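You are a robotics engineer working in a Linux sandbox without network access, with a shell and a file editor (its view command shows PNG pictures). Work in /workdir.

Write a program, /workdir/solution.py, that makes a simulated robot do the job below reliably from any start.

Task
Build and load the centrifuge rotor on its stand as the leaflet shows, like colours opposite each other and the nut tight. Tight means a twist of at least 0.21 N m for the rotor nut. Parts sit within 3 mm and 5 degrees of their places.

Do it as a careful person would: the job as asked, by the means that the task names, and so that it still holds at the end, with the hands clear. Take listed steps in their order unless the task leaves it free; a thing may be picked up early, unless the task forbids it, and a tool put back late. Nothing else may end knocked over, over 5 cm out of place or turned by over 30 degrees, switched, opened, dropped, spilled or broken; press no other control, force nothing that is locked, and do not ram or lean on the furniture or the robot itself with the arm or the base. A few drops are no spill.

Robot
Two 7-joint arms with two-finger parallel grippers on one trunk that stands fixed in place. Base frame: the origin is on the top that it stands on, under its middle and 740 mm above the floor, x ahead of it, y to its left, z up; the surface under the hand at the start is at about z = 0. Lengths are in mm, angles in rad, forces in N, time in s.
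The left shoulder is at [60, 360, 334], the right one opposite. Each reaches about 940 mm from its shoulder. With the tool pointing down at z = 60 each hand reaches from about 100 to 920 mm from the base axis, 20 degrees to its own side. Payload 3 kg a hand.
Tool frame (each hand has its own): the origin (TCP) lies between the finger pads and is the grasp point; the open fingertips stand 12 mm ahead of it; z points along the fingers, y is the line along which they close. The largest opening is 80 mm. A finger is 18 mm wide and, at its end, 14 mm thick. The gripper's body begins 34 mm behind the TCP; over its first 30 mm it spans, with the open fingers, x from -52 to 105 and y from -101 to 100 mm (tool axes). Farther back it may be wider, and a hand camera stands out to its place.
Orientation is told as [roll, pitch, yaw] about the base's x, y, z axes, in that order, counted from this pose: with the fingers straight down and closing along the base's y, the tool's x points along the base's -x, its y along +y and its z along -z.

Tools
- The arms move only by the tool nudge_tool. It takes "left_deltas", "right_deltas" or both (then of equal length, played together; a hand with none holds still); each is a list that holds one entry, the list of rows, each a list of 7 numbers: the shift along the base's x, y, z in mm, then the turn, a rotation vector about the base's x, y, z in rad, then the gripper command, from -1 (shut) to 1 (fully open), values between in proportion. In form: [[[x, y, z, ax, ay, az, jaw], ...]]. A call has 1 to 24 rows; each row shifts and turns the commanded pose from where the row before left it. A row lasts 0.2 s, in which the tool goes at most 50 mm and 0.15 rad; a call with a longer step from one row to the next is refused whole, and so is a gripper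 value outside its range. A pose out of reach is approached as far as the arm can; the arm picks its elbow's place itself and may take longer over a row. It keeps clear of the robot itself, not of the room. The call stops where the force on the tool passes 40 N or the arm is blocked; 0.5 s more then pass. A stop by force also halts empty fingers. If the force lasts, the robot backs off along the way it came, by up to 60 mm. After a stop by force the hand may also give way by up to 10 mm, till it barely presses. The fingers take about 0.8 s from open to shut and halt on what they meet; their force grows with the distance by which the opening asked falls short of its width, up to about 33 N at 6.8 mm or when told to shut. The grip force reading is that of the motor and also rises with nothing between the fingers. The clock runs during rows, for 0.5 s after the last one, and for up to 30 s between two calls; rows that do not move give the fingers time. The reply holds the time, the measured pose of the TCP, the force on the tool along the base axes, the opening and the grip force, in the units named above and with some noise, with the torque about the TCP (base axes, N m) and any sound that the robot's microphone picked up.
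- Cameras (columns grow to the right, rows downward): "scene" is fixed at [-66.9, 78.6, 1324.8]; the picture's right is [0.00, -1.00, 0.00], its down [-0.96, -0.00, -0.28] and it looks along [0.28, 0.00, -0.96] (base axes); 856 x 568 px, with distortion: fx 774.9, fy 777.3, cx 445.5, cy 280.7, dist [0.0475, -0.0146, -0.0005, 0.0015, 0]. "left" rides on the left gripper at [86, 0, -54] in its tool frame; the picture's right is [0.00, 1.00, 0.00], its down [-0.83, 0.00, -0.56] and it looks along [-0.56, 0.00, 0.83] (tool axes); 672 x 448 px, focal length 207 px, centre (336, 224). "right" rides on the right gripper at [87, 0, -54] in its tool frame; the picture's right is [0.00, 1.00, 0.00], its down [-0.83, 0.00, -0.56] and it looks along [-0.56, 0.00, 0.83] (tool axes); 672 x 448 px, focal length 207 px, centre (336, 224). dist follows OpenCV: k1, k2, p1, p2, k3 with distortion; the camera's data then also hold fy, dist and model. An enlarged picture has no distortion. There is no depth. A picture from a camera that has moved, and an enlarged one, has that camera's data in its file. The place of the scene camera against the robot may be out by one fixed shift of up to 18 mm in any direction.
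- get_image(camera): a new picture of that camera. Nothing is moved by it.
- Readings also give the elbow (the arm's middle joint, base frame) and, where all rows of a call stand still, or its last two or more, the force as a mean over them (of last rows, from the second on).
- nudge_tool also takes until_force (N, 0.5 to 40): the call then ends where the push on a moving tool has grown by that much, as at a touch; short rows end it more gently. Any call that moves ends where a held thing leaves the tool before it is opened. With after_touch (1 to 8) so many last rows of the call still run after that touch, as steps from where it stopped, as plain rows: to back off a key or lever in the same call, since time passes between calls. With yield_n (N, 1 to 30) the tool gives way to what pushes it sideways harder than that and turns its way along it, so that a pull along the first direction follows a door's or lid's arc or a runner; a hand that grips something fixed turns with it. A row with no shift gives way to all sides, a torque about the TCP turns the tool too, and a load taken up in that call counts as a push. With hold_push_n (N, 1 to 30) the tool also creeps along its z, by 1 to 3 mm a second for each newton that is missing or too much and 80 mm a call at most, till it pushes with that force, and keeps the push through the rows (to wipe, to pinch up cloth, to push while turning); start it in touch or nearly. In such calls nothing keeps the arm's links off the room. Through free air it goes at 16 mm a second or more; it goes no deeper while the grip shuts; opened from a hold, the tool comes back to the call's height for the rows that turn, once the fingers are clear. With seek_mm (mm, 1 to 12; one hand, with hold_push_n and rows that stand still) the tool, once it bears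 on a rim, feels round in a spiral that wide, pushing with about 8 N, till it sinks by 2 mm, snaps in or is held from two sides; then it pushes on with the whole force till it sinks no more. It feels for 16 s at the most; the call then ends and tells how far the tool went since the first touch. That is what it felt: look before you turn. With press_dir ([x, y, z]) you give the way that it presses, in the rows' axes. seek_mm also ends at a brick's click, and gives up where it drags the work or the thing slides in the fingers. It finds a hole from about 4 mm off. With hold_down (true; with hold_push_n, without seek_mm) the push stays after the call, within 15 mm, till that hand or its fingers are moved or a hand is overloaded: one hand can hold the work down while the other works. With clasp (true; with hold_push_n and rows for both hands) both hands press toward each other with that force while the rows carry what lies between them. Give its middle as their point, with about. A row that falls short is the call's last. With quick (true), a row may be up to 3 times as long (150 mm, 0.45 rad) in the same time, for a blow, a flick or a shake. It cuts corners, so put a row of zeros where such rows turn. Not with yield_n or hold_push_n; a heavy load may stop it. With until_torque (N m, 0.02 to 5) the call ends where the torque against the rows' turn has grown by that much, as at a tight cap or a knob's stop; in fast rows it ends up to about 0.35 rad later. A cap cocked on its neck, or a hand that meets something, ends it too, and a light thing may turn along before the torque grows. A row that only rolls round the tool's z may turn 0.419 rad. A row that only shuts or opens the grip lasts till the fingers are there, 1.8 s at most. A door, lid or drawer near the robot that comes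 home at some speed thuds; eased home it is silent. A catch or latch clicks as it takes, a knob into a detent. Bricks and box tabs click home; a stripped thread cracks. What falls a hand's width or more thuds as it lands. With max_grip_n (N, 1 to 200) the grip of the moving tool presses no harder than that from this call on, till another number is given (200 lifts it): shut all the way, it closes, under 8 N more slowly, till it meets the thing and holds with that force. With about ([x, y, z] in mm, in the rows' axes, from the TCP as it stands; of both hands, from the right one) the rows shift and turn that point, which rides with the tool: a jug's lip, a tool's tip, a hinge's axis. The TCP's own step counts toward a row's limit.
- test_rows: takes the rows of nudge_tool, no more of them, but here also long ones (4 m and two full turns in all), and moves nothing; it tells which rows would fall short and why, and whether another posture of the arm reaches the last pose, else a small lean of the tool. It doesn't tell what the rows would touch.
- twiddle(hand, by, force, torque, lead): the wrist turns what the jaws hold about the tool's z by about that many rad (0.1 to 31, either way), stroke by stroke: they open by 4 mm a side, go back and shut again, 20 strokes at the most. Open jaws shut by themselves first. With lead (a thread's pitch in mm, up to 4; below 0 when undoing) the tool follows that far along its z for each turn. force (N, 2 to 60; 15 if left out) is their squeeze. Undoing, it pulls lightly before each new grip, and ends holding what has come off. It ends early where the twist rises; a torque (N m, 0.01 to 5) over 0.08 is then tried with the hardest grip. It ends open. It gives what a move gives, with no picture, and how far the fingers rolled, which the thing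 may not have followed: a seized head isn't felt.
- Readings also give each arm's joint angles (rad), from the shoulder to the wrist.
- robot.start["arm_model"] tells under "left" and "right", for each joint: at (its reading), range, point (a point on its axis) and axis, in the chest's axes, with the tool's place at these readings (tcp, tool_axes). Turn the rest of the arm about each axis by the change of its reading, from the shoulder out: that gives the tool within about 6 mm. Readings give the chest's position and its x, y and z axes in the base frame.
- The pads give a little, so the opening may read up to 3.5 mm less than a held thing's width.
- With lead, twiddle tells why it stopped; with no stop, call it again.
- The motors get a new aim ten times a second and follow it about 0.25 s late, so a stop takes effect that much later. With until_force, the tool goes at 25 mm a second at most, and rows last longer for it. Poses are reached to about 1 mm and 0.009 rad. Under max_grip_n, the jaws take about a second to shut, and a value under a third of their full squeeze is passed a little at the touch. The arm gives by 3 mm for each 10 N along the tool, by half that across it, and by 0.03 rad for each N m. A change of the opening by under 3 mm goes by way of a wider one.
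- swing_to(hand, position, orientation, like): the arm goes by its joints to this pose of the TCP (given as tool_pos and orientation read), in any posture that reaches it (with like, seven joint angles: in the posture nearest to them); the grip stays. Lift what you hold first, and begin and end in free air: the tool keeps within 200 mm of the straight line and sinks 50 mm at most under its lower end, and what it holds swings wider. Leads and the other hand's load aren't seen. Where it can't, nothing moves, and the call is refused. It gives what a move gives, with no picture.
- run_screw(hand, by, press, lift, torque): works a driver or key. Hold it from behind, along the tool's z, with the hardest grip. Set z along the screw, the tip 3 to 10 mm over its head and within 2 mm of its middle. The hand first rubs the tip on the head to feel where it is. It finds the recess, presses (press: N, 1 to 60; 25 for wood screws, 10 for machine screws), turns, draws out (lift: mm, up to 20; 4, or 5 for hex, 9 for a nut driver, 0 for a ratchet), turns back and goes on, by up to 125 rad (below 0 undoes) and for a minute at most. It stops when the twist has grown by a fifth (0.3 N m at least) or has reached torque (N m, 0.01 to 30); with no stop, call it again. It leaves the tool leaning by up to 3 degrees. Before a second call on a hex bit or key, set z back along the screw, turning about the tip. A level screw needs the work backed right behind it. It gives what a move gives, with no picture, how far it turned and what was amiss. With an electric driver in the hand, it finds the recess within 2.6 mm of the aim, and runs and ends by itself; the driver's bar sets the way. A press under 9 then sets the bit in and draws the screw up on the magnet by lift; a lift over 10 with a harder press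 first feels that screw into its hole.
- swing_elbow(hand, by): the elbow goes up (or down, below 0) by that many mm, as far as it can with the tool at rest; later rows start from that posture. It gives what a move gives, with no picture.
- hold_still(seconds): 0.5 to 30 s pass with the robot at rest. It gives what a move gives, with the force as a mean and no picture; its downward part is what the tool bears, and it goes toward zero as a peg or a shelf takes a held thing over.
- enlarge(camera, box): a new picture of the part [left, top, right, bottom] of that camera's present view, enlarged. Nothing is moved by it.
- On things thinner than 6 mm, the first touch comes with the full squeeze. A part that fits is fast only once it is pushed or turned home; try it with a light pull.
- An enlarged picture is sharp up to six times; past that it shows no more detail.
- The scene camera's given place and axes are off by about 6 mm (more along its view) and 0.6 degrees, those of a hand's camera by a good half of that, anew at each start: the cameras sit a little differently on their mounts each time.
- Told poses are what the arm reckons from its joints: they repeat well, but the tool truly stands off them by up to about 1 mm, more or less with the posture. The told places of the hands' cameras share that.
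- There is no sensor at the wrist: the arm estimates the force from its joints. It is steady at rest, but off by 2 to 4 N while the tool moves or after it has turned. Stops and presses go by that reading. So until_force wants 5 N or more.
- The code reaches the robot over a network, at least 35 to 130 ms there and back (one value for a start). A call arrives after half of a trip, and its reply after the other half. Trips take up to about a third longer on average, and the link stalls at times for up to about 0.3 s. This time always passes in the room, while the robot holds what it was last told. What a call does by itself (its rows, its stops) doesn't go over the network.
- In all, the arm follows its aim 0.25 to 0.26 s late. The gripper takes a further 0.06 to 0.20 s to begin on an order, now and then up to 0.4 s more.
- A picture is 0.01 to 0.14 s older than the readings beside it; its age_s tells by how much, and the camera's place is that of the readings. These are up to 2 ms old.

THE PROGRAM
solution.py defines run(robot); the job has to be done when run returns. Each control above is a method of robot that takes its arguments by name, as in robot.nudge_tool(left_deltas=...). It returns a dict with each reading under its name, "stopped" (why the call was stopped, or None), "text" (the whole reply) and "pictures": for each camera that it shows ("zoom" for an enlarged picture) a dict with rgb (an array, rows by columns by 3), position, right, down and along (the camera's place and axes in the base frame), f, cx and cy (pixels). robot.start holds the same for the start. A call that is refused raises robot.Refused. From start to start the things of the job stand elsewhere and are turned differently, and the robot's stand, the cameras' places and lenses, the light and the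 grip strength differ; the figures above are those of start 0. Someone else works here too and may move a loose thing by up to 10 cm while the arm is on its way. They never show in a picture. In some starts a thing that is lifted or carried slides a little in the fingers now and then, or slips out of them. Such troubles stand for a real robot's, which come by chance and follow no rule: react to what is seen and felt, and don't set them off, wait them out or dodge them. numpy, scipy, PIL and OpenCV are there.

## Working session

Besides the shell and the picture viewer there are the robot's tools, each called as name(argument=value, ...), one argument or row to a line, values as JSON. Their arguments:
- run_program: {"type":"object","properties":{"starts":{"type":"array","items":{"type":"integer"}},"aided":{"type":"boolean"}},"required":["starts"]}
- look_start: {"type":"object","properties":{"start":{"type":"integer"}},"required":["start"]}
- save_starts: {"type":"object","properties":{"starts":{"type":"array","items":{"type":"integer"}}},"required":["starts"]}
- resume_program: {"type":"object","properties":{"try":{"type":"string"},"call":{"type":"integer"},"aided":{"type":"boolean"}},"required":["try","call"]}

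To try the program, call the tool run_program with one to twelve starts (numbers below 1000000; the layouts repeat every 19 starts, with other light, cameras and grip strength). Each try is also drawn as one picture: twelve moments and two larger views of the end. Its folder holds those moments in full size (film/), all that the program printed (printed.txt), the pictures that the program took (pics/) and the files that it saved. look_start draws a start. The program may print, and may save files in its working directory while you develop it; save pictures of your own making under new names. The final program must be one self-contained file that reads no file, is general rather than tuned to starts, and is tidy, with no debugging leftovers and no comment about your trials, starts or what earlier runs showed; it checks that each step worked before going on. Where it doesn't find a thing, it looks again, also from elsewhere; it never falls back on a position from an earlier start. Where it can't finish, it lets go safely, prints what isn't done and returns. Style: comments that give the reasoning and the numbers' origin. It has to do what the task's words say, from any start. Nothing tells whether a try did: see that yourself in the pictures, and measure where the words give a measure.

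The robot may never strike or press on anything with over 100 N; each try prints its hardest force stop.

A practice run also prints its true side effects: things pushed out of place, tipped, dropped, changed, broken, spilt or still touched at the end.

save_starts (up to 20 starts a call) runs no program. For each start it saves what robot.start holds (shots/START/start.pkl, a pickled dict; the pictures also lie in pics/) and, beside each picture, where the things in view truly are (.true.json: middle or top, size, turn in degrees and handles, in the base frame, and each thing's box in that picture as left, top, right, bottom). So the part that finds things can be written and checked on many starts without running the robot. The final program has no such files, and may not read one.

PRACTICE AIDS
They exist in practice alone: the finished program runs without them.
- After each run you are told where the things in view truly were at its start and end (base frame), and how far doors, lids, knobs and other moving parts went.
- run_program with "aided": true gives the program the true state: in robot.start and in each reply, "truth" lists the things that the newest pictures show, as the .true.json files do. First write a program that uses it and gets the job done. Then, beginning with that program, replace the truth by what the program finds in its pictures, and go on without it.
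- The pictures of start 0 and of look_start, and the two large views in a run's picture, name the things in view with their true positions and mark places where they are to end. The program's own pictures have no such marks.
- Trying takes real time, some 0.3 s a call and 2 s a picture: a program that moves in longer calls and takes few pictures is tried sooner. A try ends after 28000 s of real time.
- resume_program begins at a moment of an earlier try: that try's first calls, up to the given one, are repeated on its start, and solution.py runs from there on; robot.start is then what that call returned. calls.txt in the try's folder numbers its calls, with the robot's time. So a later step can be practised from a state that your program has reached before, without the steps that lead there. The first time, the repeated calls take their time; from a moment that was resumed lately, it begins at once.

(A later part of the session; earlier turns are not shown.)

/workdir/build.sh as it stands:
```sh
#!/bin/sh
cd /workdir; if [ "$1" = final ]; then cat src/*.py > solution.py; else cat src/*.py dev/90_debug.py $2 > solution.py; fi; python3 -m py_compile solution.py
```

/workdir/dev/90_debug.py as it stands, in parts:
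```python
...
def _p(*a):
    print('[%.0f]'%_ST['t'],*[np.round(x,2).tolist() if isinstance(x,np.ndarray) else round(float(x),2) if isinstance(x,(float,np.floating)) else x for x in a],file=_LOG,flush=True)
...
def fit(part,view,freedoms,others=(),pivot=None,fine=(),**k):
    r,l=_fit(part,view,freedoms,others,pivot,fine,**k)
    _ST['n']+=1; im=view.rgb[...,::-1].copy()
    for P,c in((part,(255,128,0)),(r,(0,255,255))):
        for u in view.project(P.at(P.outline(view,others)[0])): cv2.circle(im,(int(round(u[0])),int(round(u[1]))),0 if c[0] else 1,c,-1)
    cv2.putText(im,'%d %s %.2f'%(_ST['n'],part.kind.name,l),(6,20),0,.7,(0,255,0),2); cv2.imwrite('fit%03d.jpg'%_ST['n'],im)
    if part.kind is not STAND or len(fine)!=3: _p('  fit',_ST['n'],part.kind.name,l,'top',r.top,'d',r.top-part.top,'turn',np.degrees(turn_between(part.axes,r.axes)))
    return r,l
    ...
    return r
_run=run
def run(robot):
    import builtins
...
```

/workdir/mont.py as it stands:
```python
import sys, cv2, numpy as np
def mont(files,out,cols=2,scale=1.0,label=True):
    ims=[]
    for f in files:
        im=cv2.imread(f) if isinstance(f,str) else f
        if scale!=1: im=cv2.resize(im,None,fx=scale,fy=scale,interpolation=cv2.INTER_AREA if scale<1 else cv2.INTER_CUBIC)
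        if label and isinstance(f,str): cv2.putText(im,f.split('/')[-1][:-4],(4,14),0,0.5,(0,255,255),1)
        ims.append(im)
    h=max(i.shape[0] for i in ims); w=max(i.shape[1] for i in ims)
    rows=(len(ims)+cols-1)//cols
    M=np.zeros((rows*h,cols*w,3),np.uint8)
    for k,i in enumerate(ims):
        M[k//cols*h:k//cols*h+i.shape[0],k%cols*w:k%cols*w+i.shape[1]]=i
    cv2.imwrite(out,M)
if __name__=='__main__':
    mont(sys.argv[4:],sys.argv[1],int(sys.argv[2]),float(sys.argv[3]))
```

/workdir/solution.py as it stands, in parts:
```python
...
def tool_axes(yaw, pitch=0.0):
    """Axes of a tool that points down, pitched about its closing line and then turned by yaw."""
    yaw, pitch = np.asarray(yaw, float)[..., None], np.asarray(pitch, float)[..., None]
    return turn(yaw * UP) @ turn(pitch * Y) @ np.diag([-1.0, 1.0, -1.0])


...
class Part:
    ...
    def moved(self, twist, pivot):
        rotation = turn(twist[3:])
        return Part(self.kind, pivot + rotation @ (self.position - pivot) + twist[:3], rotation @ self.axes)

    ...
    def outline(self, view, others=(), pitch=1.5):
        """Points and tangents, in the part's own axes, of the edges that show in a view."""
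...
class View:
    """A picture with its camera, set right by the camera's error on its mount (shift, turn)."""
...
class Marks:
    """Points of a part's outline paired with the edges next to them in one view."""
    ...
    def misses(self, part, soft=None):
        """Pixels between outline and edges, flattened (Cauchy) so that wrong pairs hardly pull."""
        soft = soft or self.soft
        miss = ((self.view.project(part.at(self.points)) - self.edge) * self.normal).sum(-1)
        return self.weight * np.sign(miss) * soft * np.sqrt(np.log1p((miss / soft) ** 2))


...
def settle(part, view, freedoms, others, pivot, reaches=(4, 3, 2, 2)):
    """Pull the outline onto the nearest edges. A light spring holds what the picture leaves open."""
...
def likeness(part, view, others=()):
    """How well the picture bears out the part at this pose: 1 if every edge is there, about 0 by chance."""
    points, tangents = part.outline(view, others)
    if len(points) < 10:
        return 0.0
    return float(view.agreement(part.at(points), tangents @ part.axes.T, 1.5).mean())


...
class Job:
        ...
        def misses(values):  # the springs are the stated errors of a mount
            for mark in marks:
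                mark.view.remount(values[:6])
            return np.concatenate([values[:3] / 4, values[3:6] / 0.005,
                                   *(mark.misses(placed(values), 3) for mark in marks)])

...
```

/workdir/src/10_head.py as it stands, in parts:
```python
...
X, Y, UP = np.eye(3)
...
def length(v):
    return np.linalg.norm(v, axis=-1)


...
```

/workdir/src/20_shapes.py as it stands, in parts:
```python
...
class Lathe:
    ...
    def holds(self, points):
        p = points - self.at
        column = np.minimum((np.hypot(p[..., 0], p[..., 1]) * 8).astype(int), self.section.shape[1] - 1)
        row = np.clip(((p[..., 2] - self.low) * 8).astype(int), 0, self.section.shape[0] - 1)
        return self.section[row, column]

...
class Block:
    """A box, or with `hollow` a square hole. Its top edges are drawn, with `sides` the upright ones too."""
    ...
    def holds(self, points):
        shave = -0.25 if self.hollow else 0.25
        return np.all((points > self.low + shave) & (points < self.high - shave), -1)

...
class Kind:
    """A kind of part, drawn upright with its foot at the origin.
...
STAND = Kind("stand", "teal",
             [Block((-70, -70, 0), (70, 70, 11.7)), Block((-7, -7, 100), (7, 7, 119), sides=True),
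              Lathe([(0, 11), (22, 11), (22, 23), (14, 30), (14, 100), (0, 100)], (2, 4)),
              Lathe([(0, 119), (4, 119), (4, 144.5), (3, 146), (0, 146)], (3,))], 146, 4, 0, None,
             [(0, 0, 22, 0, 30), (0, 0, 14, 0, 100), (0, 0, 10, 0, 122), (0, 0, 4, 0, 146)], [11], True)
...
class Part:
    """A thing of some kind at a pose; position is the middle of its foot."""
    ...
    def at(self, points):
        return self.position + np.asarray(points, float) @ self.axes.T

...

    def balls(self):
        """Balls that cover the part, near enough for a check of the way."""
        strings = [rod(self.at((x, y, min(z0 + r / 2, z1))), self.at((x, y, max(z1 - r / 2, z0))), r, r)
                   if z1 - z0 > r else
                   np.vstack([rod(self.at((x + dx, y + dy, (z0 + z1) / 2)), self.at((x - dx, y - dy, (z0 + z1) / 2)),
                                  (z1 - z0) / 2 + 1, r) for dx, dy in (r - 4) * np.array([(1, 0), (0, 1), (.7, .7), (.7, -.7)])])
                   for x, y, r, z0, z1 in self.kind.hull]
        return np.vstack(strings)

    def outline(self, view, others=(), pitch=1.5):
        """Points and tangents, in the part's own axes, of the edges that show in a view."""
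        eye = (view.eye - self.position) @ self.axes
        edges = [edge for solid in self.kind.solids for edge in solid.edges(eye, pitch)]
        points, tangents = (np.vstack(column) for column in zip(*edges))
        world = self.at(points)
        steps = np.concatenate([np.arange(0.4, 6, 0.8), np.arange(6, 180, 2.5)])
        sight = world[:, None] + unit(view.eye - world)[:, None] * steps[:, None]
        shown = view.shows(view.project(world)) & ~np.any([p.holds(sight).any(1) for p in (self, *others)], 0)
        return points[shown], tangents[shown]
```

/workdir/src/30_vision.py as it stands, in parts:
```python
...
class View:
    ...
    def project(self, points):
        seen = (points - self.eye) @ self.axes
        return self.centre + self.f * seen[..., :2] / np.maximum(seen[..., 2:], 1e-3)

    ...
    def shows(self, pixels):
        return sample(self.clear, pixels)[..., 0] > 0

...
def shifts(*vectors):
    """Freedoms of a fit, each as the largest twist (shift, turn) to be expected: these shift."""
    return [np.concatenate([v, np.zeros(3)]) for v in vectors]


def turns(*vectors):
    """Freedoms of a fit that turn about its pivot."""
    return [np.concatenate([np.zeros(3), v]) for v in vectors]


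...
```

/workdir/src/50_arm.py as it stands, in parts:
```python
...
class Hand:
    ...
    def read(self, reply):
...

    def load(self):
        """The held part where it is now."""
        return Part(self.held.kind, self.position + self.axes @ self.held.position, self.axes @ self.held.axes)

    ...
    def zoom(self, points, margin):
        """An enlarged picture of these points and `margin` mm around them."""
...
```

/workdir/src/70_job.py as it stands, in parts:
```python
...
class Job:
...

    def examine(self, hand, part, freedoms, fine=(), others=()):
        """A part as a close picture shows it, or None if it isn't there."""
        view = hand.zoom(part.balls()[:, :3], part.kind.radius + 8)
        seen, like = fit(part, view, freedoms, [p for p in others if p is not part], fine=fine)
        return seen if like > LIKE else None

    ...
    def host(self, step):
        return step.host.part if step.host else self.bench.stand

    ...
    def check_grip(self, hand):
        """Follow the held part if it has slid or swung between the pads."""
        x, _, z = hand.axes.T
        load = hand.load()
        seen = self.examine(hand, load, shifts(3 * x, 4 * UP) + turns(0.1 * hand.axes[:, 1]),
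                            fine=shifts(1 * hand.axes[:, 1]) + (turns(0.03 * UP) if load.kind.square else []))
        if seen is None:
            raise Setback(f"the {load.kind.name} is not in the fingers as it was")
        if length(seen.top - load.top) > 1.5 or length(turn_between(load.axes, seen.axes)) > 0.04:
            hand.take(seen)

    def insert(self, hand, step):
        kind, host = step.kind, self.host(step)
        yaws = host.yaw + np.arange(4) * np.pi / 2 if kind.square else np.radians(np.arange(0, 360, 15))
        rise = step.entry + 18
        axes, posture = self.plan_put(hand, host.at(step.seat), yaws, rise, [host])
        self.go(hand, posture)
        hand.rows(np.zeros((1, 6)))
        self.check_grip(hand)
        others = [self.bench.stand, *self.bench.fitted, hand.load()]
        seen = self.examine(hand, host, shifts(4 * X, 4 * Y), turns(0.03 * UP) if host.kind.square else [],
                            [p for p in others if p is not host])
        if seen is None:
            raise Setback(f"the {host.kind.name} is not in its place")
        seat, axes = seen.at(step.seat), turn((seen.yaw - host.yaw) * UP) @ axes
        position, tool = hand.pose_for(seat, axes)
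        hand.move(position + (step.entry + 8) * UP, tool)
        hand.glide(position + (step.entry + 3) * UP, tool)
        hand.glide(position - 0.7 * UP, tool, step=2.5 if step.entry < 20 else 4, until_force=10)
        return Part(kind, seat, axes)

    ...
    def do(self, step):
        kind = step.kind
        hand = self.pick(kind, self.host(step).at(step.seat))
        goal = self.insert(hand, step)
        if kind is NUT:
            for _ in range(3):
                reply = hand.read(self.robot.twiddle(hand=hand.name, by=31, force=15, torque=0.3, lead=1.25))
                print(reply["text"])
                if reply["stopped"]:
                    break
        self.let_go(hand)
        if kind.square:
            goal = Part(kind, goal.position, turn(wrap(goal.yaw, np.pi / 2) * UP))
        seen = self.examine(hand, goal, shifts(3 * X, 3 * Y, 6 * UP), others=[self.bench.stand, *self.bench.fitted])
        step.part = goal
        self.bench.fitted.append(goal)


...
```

View /workdir/v/a.png

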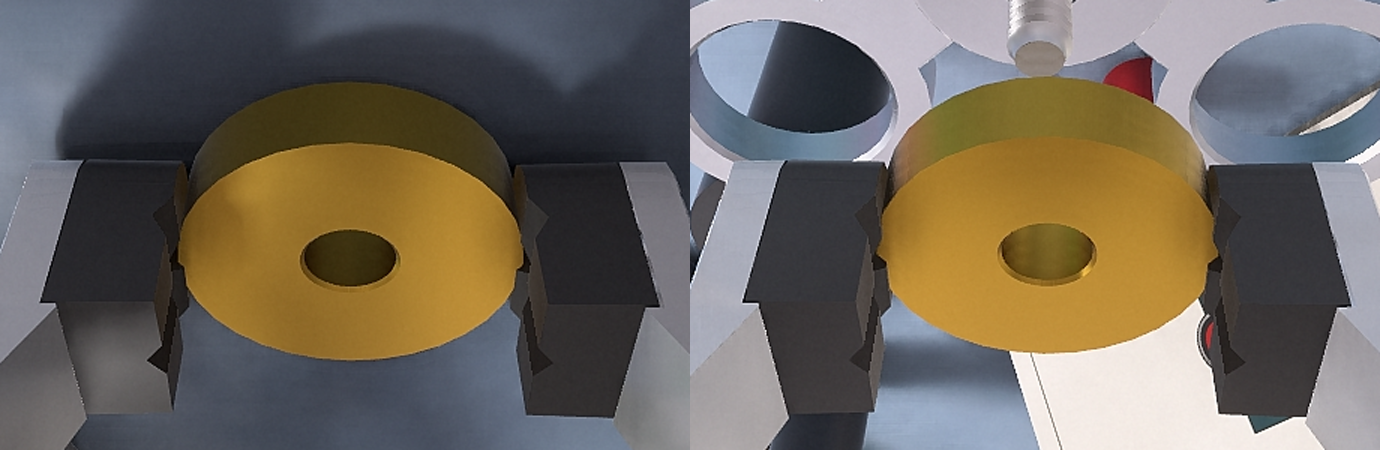

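```bash
cd /workdir; python3 - <<'E'
p='/workdir/src/50_arm.py'; s=open(p).read()
s=s.replace('''    def load(self):
''','''    def fingers(self):
        """The fingers as a thing that hides edges, with 1 mm to spare all round."""
        y = self.width / 2 - 1
        blocks = [Block((-10, y, -34), (10, y + 18, 13)), Block((-10, -y - 18, -34), (10, -y, 13))]
        return Part(Kind("fingers", None, blocks, 0, 0, 0, None), self.position, self.axes)

    def load(self):
''')
open(p,'w').write(s)
p='/workdir/src/70_job.py'; s=open(p).read()
s=s.replace('''    def examine(self, hand, part, freedoms, fine=(), others=()):''','''    def examine(self, hand, part, freedoms, fine=()):''')
s=s.replace('''        view = hand.zoom(part.balls()[:, :3], part.kind.radius + 8)
        seen, like = fit(part, view, freedoms, [p for p in others if p is not part], fine=fine)
''','''        view = hand.zoom(part.corners(), 8)
        others = [self.bench.stand, *self.bench.fitted, *self.bench.loose] + ([hand.load()] if hand.held else [])
        others = [p for p in others if not (p.kind is part.kind and length(p.position - part.position) < 12)]
        seen, like = fit(part, view, freedoms, [hand.fingers(), *others], fine=fine)
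''')
s=s.replace('''        others = [self.bench.stand, *self.bench.fitted, hand.load()]
        seen = self.examine(hand, host, shifts(4 * X, 4 * Y), turns(0.03 * UP) if host.kind.square else [],
                            [p for p in others if p is not host])
''','''        seen = self.examine(hand, host, shifts(4 * X, 4 * Y), turns(0.03 * UP) if host.kind.square else [])
''')
s=s.replace(", others=[self.bench.stand, *self.bench.fitted])",")")
s=s.replace('''        seen = self.examine(hand, load, shifts(3 * x, 4 * UP) + turns(0.1 * hand.axes[:, 1]),
                            fine=shifts(1 * hand.axes[:, 1]) + (turns(0.03 * UP) if load.kind.square else []))
''','''        seen = self.examine(hand, load, shifts(3 * x, 1 * y, 4 * UP) + turns(0.1 * y),
                            fine=turns(0.03 * UP) if load.kind.square else [])
''').replace("x, _, z = hand.axes.T","x, y, z = hand.axes.T")
open(p,'w').write(s)
p='/workdir/src/20_shapes.py'; s=open(p).read()
s=s.replace('''    def balls(self):
        """Balls that cover''','''    def corners(self):
        """Points round the part, to frame a picture of it."""
        reach = self.kind.reach
        return self.at([(reach * np.cos(a), reach * np.sin(a), 0) for a in np.arange(8) * np.pi / 4]
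                       + [(self.kind.radius * np.cos(a), self.kind.radius * np.sin(a), self.kind.height)
                          for a in np.arange(8) * np.pi / 4])

    def balls(self):
        """Balls that cover''')
s=s.replace('''        shown = view.shows(view.project(world)) & ~np.any([p.holds(sight).any(1) for p in (self, *others)], 0)
''','''        shown = view.shows(view.project(world))
        for part in (self, *others):
            shown[shown] = ~part.holds(sight[shown]).any(1)
''')
open(p,'w').write(s)
p='/workdir/dev/90_debug.py'; s=open(p).read()
s=s.replace('''    if part.kind is not STAND or len(fine)!=3: _p(''','''    pl=lambda P:(P.kind.name,P.position,P.axes,P.kind.solids[0].low[1] if P.kind.name=='fingers' else 0)
    _pk.dump(dict(png=cv2.imencode('.jpg',view.rgb,[1,98])[1],eye=view.eye,axes=view.axes,f=view.f,centre=view.centre,part=pl(part),others=[pl(o) for o in others],freedoms=freedoms,fine=fine,pivot=pivot,res=pl(r),like=l),open('fit%03d.pkl'%_ST['n'],'wb'))
    if part.kind is not STAND or len(fine)!=3: _p(''')
s=s.replace('''_run=run
''','''_str=strangers
def strangers(view,bench,middle):
    r=_str(view,bench,middle)
    if r: _p('  strangers',[(p.kind.name,p.position.round().tolist()) for p in r]); cv2.imwrite('str%03d.jpg'%_ST['n'],view.rgb[...,::-1])
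    return r
_run=run
''')
open(p,'w').write(s)
E
./build.sh
```

```text
(no output)
```

run_program(
  starts=[19],
  aided=true,
)

```text
start 19: the program ran to its end; ended at 308 s after 206 calls; force stops 0; side effects: cr nut is still touched; picture: runs/016_start19/film.png
truly, at the start (base frame, mm): rotor yoke middle [301.0, 298.0, 14.0], turned -114.0 degrees; clamp washer middle [525.0, 400.0, 4.0], turned -90.0 degrees; rotor bucket middle [402.0, -32.0, 43.0], turned -156.0 degrees; tube adapter middle [284.0, -57.0, 23.0], turned 170.0 degrees; rotor bucket middle [436.0, -189.0, 43.0], turned 171.0 degrees; tube adapter middle [158.0, -174.0, 23.0], turned -143.0 degrees; rotor bucket middle [520.0, -190.0, 43.0], turned -103.0 degrees; tube adapter middle [492.0, 7.0, 23.0], turned -15.0 degrees; rotor bucket middle [129.0, -62.0, 43.0], turned -133.0 degrees; tube adapter middle [250.0, 15.0, 23.0], turned 54.0 degrees; purple-capped tube middle [482.0, 286.0, 64.0], turned -74.0 degrees; purple-capped tube middle [468.0, 332.0, 64.0], turned -74.0 degrees; rotor nut middle [476.0, 180.0, 8.0], turned 93.0 degrees; tube stand middle [475.0, 309.0, 33.0], turned -74.0 degrees; leaflet middle [638.0, 100.0, 133.0], turned -92.0 degrees; carton of wipes middle [645.0, -290.0, 38.0], turned -90.0 degrees
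truly, at the end (base frame, mm): rotor yoke middle [365.0, 90.0, 114.0], turned -90.0 degrees; clamp washer middle [362.0, 95.0, 144.0], turned -32.0 degrees; rotor bucket middle [402.0, -32.0, 43.0], turned -156.0 degrees; tube adapter middle [284.0, -57.0, 23.0], turned 170.0 degrees; rotor bucket middle [436.0, -189.0, 43.0], turned 171.0 degrees; tube adapter middle [158.0, -174.0, 23.0], turned -143.0 degrees; rotor bucket middle [520.0, -190.0, 43.0], turned -103.0 degrees; tube adapter middle [492.0, 7.0, 23.0], turned -15.0 degrees; rotor bucket middle [129.0, -62.0, 43.0], turned -133.0 degrees; tube adapter middle [250.0, 15.0, 23.0], turned 54.0 degrees; purple-capped tube middle [482.0, 286.0, 64.0], turned -74.0 degrees; purple-capped tube middle [468.0, 332.0, 64.0], turned -74.0 degrees; rotor nut middle [366.0, 91.0, 169.0], turned -178.0 degrees; rotor stand middle [365.0, 90.0, 73.0], turned -90.0 degrees; leaflet middle [638.0, 100.0, 133.0], turned -92.0 degrees; tube stand middle [475.0, 309.0, 33.0], turned -74.0 degrees
SETBACK things have been moved near the yoke
SETBACK the left hand did not arrive (out of reach)
```

```bash
cd /workdir; d=$(ls -d runs/*start19 | tail -1); grep -v "glide" $d/log.txt | cut -c1-220 | tail -60
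```

```text
[117] look_around [('yoke', 301, 298), ('bucke', 129, -61), ('bucke', 437, -188), ('bucke', 403, -31), ('bucke', 521, -189), ('tube', 469, 333), ('tube', 482, 287), ('red a', 284, -57), ('red a', 493, 8), ('green', 159, 
[117] plan_pick yoke [300.9, 297.7, 0.0] right yaw 75.0 lean 0.0 [1.22, 0.8, 0.0, 1.56, 0.0, 0.77, -0.09] cpu 0.28
[141]   strangers [('yoke', [270.0, 381.0, 0.0])]
[141] PRINT SETBACK things have been moved near the yoke
[194] look_around [('yoke', 301, 297), ('bucke', 129, -61), ('bucke', 403, -32), ('bucke', 437, -188), ('bucke', 521, -189), ('tube', 469, 333), ('tube', 482, 287), ('red a', 284, -57), ('red a', 493, 8), ('green', 250, 
[194] plan_pick yoke [301.19, 297.39, 0.0] right yaw 75.0 lean 0.0 [1.22, 0.8, 0.0, 1.56, 0.0, 0.77, -0.09] cpu 0.46
[217]   fit 13 yoke 0.66 top [301.99, 297.73, 28.0] d [0.8, 0.34, 0.0] turn [0.0, 0.0, -0.48]
[228]   fit 14 yoke 0.59 top [301.88, 297.72, 28.0] d [-0.11, -0.01, -0.0] turn [0.0, 0.0, -0.09]
[230] plan_put held [-0.37, -0.58, 25.8] [0.97, 0.19, 0.0, 2.23, -0.0, 0.73, -0.75] cpu 0.02
[235]   fit 15 yoke 0.57 top [365.69, 90.98, 191.47] d [0.12, 0.53, -0.83] turn [-0.06, -0.01, 0.0]
[235]   fit 16 stand 0.6 top [366.22, 90.17, 146.0] d [0.39, -0.43, 0.0] turn [0.0, 0.0, 0.01]
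[245]   fit 17 yoke 0.61 top [366.26, 90.76, 127.08] d [0.03, 0.59, -0.92] turn [0.0, 0.0, 0.0]
[245] plan_pick washer [525.24, 401.99, 0.0] left yaw -90.0 lean 0.0 [-0.09, 0.34, -0.0, 2.49, 0.0, 0.31, -1.66] cpu 0.16
[258]   fit 18 washer 0.69 top [525.14, 401.47, 8.0] d [-0.1, -0.51, 0.0] turn [0.0, 0.0, 0.0]
[265]   fit 19 washer 0.51 top [525.31, 401.7, 8.0] d [0.17, 0.22, 0.0] turn [0.0, 0.0, 0.0]
[267] plan_put held [0.03, 0.33, 13.4] [0.72, -0.14, -0.0, 2.69, 0.0, 0.58, -0.06] cpu 0.05
[274]   fit 20 washer 0.67 top [367.9, 89.34, 171.06] d [2.07, -0.89, -1.34] turn [-0.07, -0.07, -0.0]
[274]   fit 21 yoke 0.63 top [365.6, 91.92, 128.0] d [-0.62, 1.75, 0.0] turn [0.0, 0.0, -0.2]
[279]   STOP left stopped in row 5 (left hand): the force on the tool changed by as much as was asked; the commanded pose now lies on the row's line, as far along as the tool got [363.2, 92.6, 159.5] F [0.0, -0.9, -2.0] 
[281]   fit 22 washer 0.32 top [363.12, 94.02, 137.96] d [-2.48, 2.1, 1.96] turn [0.0, 0.0, 0.0]
[281] plan_pick nut [476.77, 180.43, 0.0] left yaw -135.0 lean 0.0 [0.41, 0.31, -0.0, 2.54, 0.0, 0.3, -1.95] cpu 0.23
[290]   fit 23 nut 0.4 top [476.75, 181.52, 16.0] d [-0.02, 1.08, 0.0] turn [0.0, 0.0, 0.0]
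[297]   fit 24 nut 0.37 top [476.11, 182.34, 16.0] d [-0.65, 0.82, 0.0] turn [0.0, 0.0, 0.0]
[299] plan_put held [-0.04, -0.86, 15.0] [0.72, -0.14, -0.0, 2.69, 0.01, 0.59, -0.07] cpu 0.04
[306]   fit 25 nut 0.39 top [368.8, 90.02, 179.1] d [2.53, -0.09, -1.2] turn [-0.41, -0.41, 0.01]
[306]   fit 26 yoke 0.62 top [365.63, 92.02, 128.0] d [-0.59, 1.85, 0.0] turn [0.0, 0.0, -0.22]
[308] PRINT SETBACK the left hand did not arrive (out of reach)
```

```bash
cd /workdir; d=$(ls -d runs/*start19 | tail -1); tail -22 $d/log.txt | cut -c1-250; tail -32 $d/calls.txt | cut -c1-100 | tr '\n' ';'; cd $d; python3 ../../mont.py ../../v/a.png 3 0.7 str*.jpg fit021.jpg fit022.jpg fit023.jpg fit024.jpg fit025.jpg
```

```text
[265]   fit 19 washer 0.51 top [525.31, 401.7, 8.0] d [0.17, 0.22, 0.0] turn [0.0, 0.0, 0.0]
[267]   glide left at [525.0, 401.2, 58.4] miss [0.0, -0.5, 0.0] rot 0 F [-0.2, -1.1, -0.5] w 33.1
[267] plan_put held [0.03, 0.33, 13.4] [0.72, -0.14, -0.0, 2.69, 0.0, 0.58, -0.06] cpu 0.05
[274]   fit 20 washer 0.67 top [367.9, 89.34, 171.06] d [2.07, -0.89, -1.34] turn [-0.07, -0.07, -0.0]
[274]   fit 21 yoke 0.63 top [365.6, 91.92, 128.0] d [-0.62, 1.75, 0.0] turn [0.0, 0.0, -0.2]
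[276]   glide left at [364.1, 92.1, 168.6] miss [0.78, -0.49, -0.15] rot [0.13, -0.19, 0.07] F [0.2, 0.3, -0.1] w 33.1
[277]   glide left at [362.7, 93.0, 163.1] miss [-0.62, 0.41, -0.65] rot [-0.52, 0.21, 0.12] F [0.8, 0.7, 0.9] w 33.1
[279]   STOP left stopped in row 5 (left hand): the force on the tool changed by as much as was asked; the commanded pose now lies on the row's line, as far along as the tool got [363.2, 92.6, 159.5] F [0.0, -0.9, -2.0] w 33.1 []
[279]   glide left at [363.2, 92.6, 159.5] miss [-0.12, 0.01, 17.45] rot [-0.31, 0.09, 0.12] F [0.0, -0.9, -2.0] w 33.1
[281]   glide left at [363.0, 92.9, 189.5] miss [-0.1, 0.2, 0.1] rot 0 F [0.6, -0.3, -2.0] w 50.0
[281]   fit 22 washer 0.32 top [363.12, 94.02, 137.96] d [-2.48, 2.1, 1.96] turn [0.0, 0.0, 0.0]
[281] plan_pick nut [476.77, 180.43, 0.0] left yaw -135.0 lean 0.0 [0.41, 0.31, -0.0, 2.54, 0.0, 0.3, -1.95] cpu 0.23
[290]   fit 23 nut 0.4 top [476.75, 181.52, 16.0] d [-0.02, 1.08, 0.0] turn [0.0, 0.0, 0.0]
[292]   glide left at [476.4, 181.5, 42.2] miss [-0.35, -0.02, 0.2] rot [-0.36, -0.04, 0.07] F [-0.4, 0.0, 1.0] w 46.1
[294]   glide left at [476.9, 181.7, 14.9] miss [0.15, 0.18, -0.1] rot [0.2, 0.2, 0.01] F [-0.1, 1.5, -0.9] w 46.1
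[297]   fit 24 nut 0.37 top [476.11, 182.34, 16.0] d [-0.65, 0.82, 0.0] turn [0.0, 0.0, 0.0]
[299]   glide left at [476.8, 182.0, 60.2] miss [0.0, 0.3, 0.2] rot 0 F [-0.4, -0.7, -2.8] w 28.4
[299] plan_put held [-0.04, -0.86, 15.0] [0.72, -0.14, -0.0, 2.69, 0.01, 0.59, -0.07] cpu 0.04
[306]   fit 25 nut 0.39 top [368.8, 90.02, 179.1] d [2.53, -0.09, -1.2] turn [-0.41, -0.41, 0.01]
[306]   fit 26 yoke 0.62 top [365.63, 92.02, 128.0] d [-0.59, 1.85, 0.0] turn [0.0, 0.0, -0.22]
[308]   glide left at [365.2, 91.8, 175.6] miss [1.46, -1.0, 5.39] rot [-0.25, -0.4, -0.17] F [2.2, -1.6, 12.2] w 28.4
[308] PRINT SETBACK the left hand did not arrive (out of reach)
175 268.7 s swing_to;176 270.1 s swing_to;177 273.1 s swing_to;178 273.9 s nudge_tool;179 274.1 s enlarge;180 274.4 s enlarge;181 276.1 s nudge_tool;182 277.1 s nudge_tool;183 278.7 s nudge_tool;184 279.8 s nudge_tool;185 281.2 s nudge_tool;186 281.3 s enlarge;187 282.7 s nudge_tool;188 283.9 s swing_to;189 287.5 s swing_to;190 288.7 s swing_to;191 289.6 s nudge_tool;192 289.7 s get_image;193 290.9 s enlarge;194 292.2 s nudge_tool;195 294.1 s nudge_tool;196 295.9 s nudge_tool;197 296.7 s nudge_tool;198 296.8 s enlarge;199 298.7 s nudge_tool;200 300.0 s swing_to;201 301.5 s swing_to;202 304.8 s swing_to;203 305.6 s nudge_tool;204 305.8 s enlarge;205 306.1 s enlarge;206 307.9 s nudge_tool;
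```

View /workdir/v/a.png

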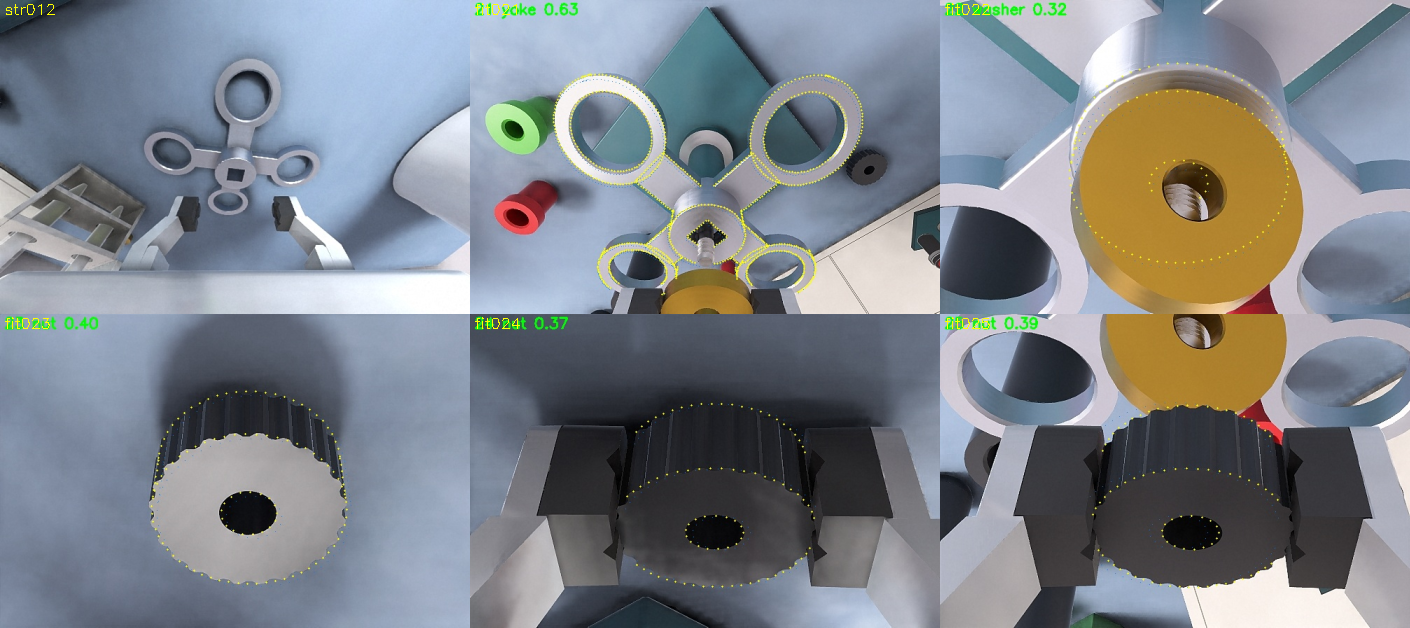

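```bash
cd /workdir; d=$(ls -d runs/*start19 | tail -1); ls $d; cat > /tmp/c.py <<'E'
import sys,json,glob,pickle; sys.path.insert(0,'/workdir')
import numpy as np
from scipy.spatial.transform import Rotation
fs=sorted(glob.glob(sys.argv[1]+'/pics/*.json'))[-12:]
for f in fs:
    j=json.load(open(f)); print(f[-13:],{k:j[k] for k in j if k in('position','along','age_s','right')})
for n in (18,19,20,21,24,25,26):
    D=pickle.load(open(sys.argv[1]+'/fit%03d.pkl'%n,'rb')); F=D['others'][0]
    print(n,'tool',F[1].round(2),'eye in tool',((D['eye']-F[1])@F[2]).round(2),'cam rot',Rotation.from_matrix(F[2].T@D['axes']).as_rotvec().round(4))
E
python3 /tmp/c.py $d
```

```text
calls.txt
film
film.png
fit001.jpg
fit001.pkl
fit002.jpg
fit002.pkl
fit003.jpg
fit003.pkl
fit004.jpg
fit004.pkl
fit005.jpg
fit005.pkl
fit006.jpg
fit006.pkl
fit007.jpg
fit007.pkl
fit008.jpg
fit008.pkl
fit009.jpg
fit009.pkl
fit010.jpg
fit010.pkl
fit011.jpg
fit011.pkl
fit012.jpg
fit012.pkl
fit013.jpg
fit013.pkl
fit014.jpg
fit014.pkl
fit015.jpg
fit015.pkl
fit016.jpg
fit016.pkl
fit017.jpg
fit017.pkl
fit018.jpg
fit018.pkl
fit019.jpg
fit019.pkl
fit020.jpg
fit020.pkl
fit021.jpg
fit021.pkl
fit022.jpg
fit022.pkl
fit023.jpg
fit023.pkl
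fit024.jpg
fit024.pkl
fit025.jpg
fit025.pkl
fit026.jpg
fit026.pkl
log.txt
pics
printed.txt
solution.py
str012.jpg
187_zoom.json {'position': [379.1, 4.1, 207.2], 'right': [-0.9889, -0.1484, 0.0012], 'along': [-0.0848, 0.558, -0.8255], 'age_s': 0.029}
197_left.json {'position': [525.7, 490.3, 112.8], 'right': [1.0, -0.0002, -0.0031], 'along': [-0.0027, -0.5646, -0.8253], 'age_s': 0.046}
198_zoom.json {'position': [525.7, 490.3, 112.8], 'right': [1.0, -0.0001, -0.0032], 'along': [-0.0027, -0.5646, -0.8253], 'age_s': 0.041}
204_zoom.json {'position': [525.2, 489.8, 67.3], 'right': [1.0, 0.0002, -0.0022], 'along': [-0.0016, -0.5649, -0.8251], 'age_s': 0.026}
211_zoom.json {'position': [304.7, 152.6, 231.7], 'right': [0.7081, 0.7061, 0.0016], 'along': [0.3987, -0.398, -0.8263], 'age_s': 0.041}
212_zoom.json {'position': [304.7, 152.6, 231.7], 'right': [0.7081, 0.7061, 0.0016], 'along': [0.3987, -0.398, -0.8263], 'age_s': 0.035}
218_zoom.json {'position': [302.0, 155.9, 243.4], 'right': [0.7076, 0.7066, -0.0077], 'along': [0.3949, -0.4045, -0.8249], 'age_s': 0.056}
225_left.json {'position': [538.4, 242.9, 114.1], 'right': [0.7065, -0.7077, -0.0014], 'along': [-0.3973, -0.3951, -0.8283], 'age_s': 0.029}
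226_zoom.json {'position': [538.4, 242.9, 114.1], 'right': [0.7065, -0.7077, -0.0015], 'along': [-0.3974, -0.395, -0.8283], 'age_s': 0.041}
231_zoom.json {'position': [538.4, 244.1, 69.0], 'right': [0.7066, -0.7076, -0.0047], 'along': [-0.4003, -0.3941, -0.8273], 'age_s': 0.026}
238_zoom.json {'position': [306.1, 153.7, 233.3], 'right': [0.7068, 0.7074, -0.0075], 'along': [0.3925, -0.401, -0.8277], 'age_s': 0.034}
239_zoom.json {'position': [306.1, 153.7, 233.3], 'right': [0.7068, 0.7074, -0.0075], 'along': [0.3925, -0.401, -0.8277], 'age_s': 0.028}
18 tool [525.5 402.1  58.9] eye in tool [ 85.4   -0.29 -55.04] cam rot [-0.4614 -0.4711  1.5159]
19 tool [525.  401.7  13.4] eye in tool [ 8.530e+01 -7.000e-02 -5.504e+01] cam rot [-0.4614 -0.4718  1.5174]
20 tool [365.6  90.  177.8] eye in tool [ 84.58   0.94 -54.95] cam rot [-0.4606 -0.4711  1.5168]
21 tool [365.6  90.  177.8] eye in tool [ 84.58   0.94 -54.95] cam rot [-0.4606 -0.4711  1.5168]
24 tool [476.8 181.7  15. ] eye in tool [ 85.04  -1.14 -54.87] cam rot [-0.4612 -0.4707  1.5171]
25 tool [366.9  90.8 179.3] eye in tool [ 84.93   0.8  -54.72] cam rot [-0.463  -0.4707  1.5173]
26 tool [366.9  90.8 179.3] eye in tool [ 84.93   0.8  -54.72] cam rot [-0.463  -0.4707  1.5173]
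```

```bash
cd /workdir; d=$(ls -d runs/*start19 | tail -1); cat > /tmp/c.py <<'E'
import sys,json,glob,pickle; sys.path.insert(0,'/workdir')
import numpy as np
from scipy.spatial.transform import Rotation
for n in range(13,27):
    D=pickle.load(open(sys.argv[1]+'/fit%03d.pkl'%n,'rb')); F=D['others'][0]; P=D['part']; R=D['res']
    e=(D['eye']-F[1])@F[2]
    print(n,P[0][:4],'tool',F[1].round(1),'yaw',np.degrees(np.arctan2(-F[2][1,0],-F[2][0,0])).round(),'w',round(2*F[3]+2,1),'eye in tool',e.round(2),'res in cam',((R[1]-D['eye'])@F[2]).round(2))
E
python3 /tmp/c.py $d; python3 - <<'E'
import pickle,numpy as np,sys
sys.path.insert(0,'/workdir')
import solution as S
for s in range(6):
    st=pickle.load(open(f'/workdir/shots/{s}/start.pkl','rb'))
    for n in('left','right'):
        p=np.array(st[n+'_tool_pos']); A=S.Rotation.from_euler('xyz',st[n+'_orientation']).as_matrix()@S.tool_axes(0)
        print(s,n,p,st[n+'_orientation'],((st['pictures'][n]['position']-p)@A).round(2),end=' ')
    print()
E
```

```text
13 yoke tool [301.7 297.9  69.7] yaw 75.0 w 54.0 eye in tool [ 86.48  -1.34 -56.86] res in cam [-86.6    0.88 126.56]
14 yoke tool [301.3 297.6  25.8] yaw 75.0 w 37.1 eye in tool [ 86.81  -1.1  -56.67] res in cam [-87.18   0.53  82.47]
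15 yoke tool [365.1  90.1 190.1] yaw 99.0 w 37.1 eye in tool [ 86.94  -1.39 -56.71] res in cam [-87.8    0.62  83.34]
16 stan tool [365.1  90.1 190.1] yaw 99.0 w 37.1 eye in tool [ 86.94  -1.39 -56.61] res in cam [-88.17   0.27 246.71]
17 yoke tool [365.3  90.  155.2] yaw 99.0 w 54.0 eye in tool [ 87.29  -1.36 -56.7 ] res in cam [-87.79   0.19 112.81]
18 wash tool [525.5 402.1  58.9] yaw -90.0 w 50.0 eye in tool [ 85.4   -0.29 -55.04] res in cam [-8.5850e+01  1.1000e-01  1.1395e+02]
19 wash tool [525.  401.7  13.4] yaw -90.0 w 33.1 eye in tool [ 8.530e+01 -7.000e-02 -5.504e+01] res in cam [-85.26   0.4   68.44]
20 wash tool [365.6  90.  177.8] yaw -45.0 w 33.1 eye in tool [ 84.58   0.94 -54.95] res in cam [-86.65   0.23  69.7 ]
21 yoke tool [365.6  90.  177.8] yaw -45.0 w 33.1 eye in tool [ 84.58   0.94 -54.95] res in cam [-83.07   0.26 132.75]
22 wash tool [363.   92.9 189.5] yaw -45.0 w 50.0 eye in tool [ 84.82   0.75 -55.14] res in cam [-83.88   0.54 114.67]
23 nut tool [477.  180.3  59.6] yaw -135.0 w 46.1 eye in tool [ 85.15  -1.26 -55.2 ] res in cam [-84.58   0.34 114.8 ]
24 nut tool [476.8 181.7  15. ] yaw -135.0 w 28.4 eye in tool [ 85.04  -1.14 -54.87] res in cam [-85.08   0.27  69.88]
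25 nut tool [366.9  90.8 179.3] yaw -45.0 w 28.4 eye in tool [ 84.93   0.8  -54.72] res in cam [-8.699e+01  7.000e-02  7.090e+01]
26 yoke tool [366.9  90.8 179.3] yaw -45.0 w 28.4 eye in tool [ 84.93   0.8  -54.72] res in cam [-8.3340e+01 -1.2000e-01  1.3402e+02]
0 left [595.9 295.8 334.3] [0.0, 0.0, -0.002] [ 85.5   -0.37 -54.1 ] 0 right [ 503.3 -119.2  327. ] [0.0, 0.0, 0.0] [ 86.8  -0.6 -52.5] 
1 left [543.5 133.6 287. ] [0.0, 0.0, 0.002] [ 85.3   -0.93 -54.3 ] 1 right [ 410.  -319.3  253.4] [0.0, 0.002, 0.002] [ 87.01  -0.53 -52.23] 
2 left [519.7 410.9 332.8] [0.0, 0.0, 0.0] [ 87.3  -0.8 -53.5] 2 right [ 514.3 -122.2  256.7] [0.0, 0.0, 0.0] [ 87.    0.3 -52.5] 
3 left [543.4 158.7 264.4] [0.0, 0.0, 0.0] [ 85.4  -0.6 -54.2] 3 right [ 566.5 -252.1  267. ] [0.0, 0.0, 0.0] [ 86.8  -0.7 -52.3] 
4 left [515.8 270.8 340.1] [0.0, 0.0, 0.0] [ 87.2  -1.  -54.2] 4 right [ 549.1 -185.3  325. ] [-0.002, 0.0, 0.002] [ 86.9    0.37 -52.7 ] 
5 left [494.5 212.6 286. ] [0.0, 0.0, 0.0] [ 85.7  -0.2 -54. ] 5 right [ 636.7 -228.2  271.1] [0.0, 0.0, 0.0] [ 86.5  -0.5 -52.4] 
```

```bash
cd /workdir; cat > dev/replay.py <<'E'
import sys,pickle; sys.path.insert(0,'/workdir')
import numpy as np, cv2, os
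_c=os.getcwd(); os.chdir('/tmp')
import solution as S
os.chdir(_c)
from mont import mont
KINDS={k.name:k for k in (S.STAND,S.YOKE,S.WASHER,S.NUT,S.BUCKET,S.RED,S.GREEN,S.TUBE)}
fit=getattr(S,'_fit',S.fit)
def part(t):
    if t[0]=='fingers':
        y=t[3]; return S.Part(S.Kind('fingers',None,[S.Block((-10,y,-34),(10,y+18,13)),S.Block((-10,-y-18,-34),(10,-y,13))],0,0,0,None),t[1],t[2])
    return S.Part(KINDS[t[0]],t[1],t[2])
def get(d,n):
    D=pickle.load(open('%s/fit%03d.pkl'%(d,n),'rb')); A=D['axes']
    v=S.View(dict(rgb=cv2.imdecode(D['png'],1),position=D['eye'],right=A[:,0],down=A[:,1],along=A[:,2],f=D['f'],cx=D['centre'][0]+.5,cy=D['centre'][1]+.5))
    return v,part(D['part']),[part(o) for o in D['others']],D,part(D['res'])
def draw(v,P,others=(),k=1):
    im=cv2.resize(v.rgb[...,::-1].copy(),None,fx=k,fy=k,interpolation=cv2.INTER_CUBIC)
    for u in v.project(P.at(P.outline(v,others)[0])): cv2.circle(im,tuple(np.round((u+.5)*k-.5).astype(int)),1,(0,255,255),-1)
    return im
E
cat > /tmp/c.py <<'E'
import sys; sys.path.insert(0,'/workdir/dev')
from replay import *
from solution import *
d='/workdir/runs/016_start19'
F3=shifts(3*X,3*Y,3*UP)
for n in (13,14,17,18,19,21,23,24,26):
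    v,p,o,D,r=get(d,n); q=settle(p if n==17 else r,v,F3+(turns(.02*UP) if p.kind.square else []),o,r.top,(4,3,3,2,2)); print(n,p.kind.name,'z',q.position[2].round(2),'range',length(q.top-v.eye).round(),'like',round(likeness(q,v,o),2))
# residual by feature for the stand
import copy
for n in (1,2,4,6,7,8,10,12):
    v,p,o,D,r=get(d,n); out=[]
    for sol in ([0],[1,2,3]):
        pts,tan=r.outline(v); keep=(abs(pts[:,:2]).max(1)>60)==(sol==[0])
        a=np.zeros(3); fr=np.array(F3)
        for reach in (3,2,2):
            m=Marks(v,r.moved(a@fr,r.top),(pts[keep],tan[keep]),reach); a=least_squares(lambda a:m.misses(r.moved(a@fr,r.top)),a).x
        out.append(r.moved(a@fr,r.top).position.round(2))
    print(n,'eye z',v.eye[2].round(),*out)
v,p,o,D,r=get(d,8); cv2.imwrite('/workdir/v/a.png',draw(v,r,k=2))
E
python3 /tmp/c.py
```

```text
13 yoke z -0.86 range 132.0 like 0.72
14 yoke z -0.77 range 104.0 like 0.69
17 yoke z 99.06 range 122.0 like 0.61
18 washer z -0.85 range 137.0 like 0.81
19 washer z -0.89 range 106.0 like 0.73
21 yoke z 99.12 range 135.0 like 0.67
23 nut z 0.01 range 130.0 like 0.39
24 nut z -0.41 range 101.0 like 0.35
26 yoke z 99.17 range 136.0 like 0.66
1 eye z 302.0 [366.41  89.39  -3.78] [365.67  89.67  -5.39]
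2 eye z 234.0 [ 3.6588e+02  8.9240e+01 -1.5000e-01] [364.93  89.6   -1.49]
4 eye z 235.0 [ 3.6643e+02  8.9720e+01 -6.0000e-02] [366.54  89.82  -0.65]
6 eye z 277.0 [ 3.6653e+02  9.0140e+01 -2.0000e-01] [ 3.6653e+02  9.0160e+01 -3.0000e-01]
7 eye z 305.0 [368.53  89.76   0.39] [367.82  89.71  -1.21]
8 eye z 232.0 [ 3.6856e+02  9.1690e+01 -9.0000e-02] [367.63  91.64  -1.57]
10 eye z 233.0 [ 3.6516e+02  9.1870e+01 -2.0000e-02] [365.47  91.73  -0.63]
12 eye z 274.0 [3.6405e+02 9.2090e+01 3.1000e-01] [364.21  91.78  -0.38]
```

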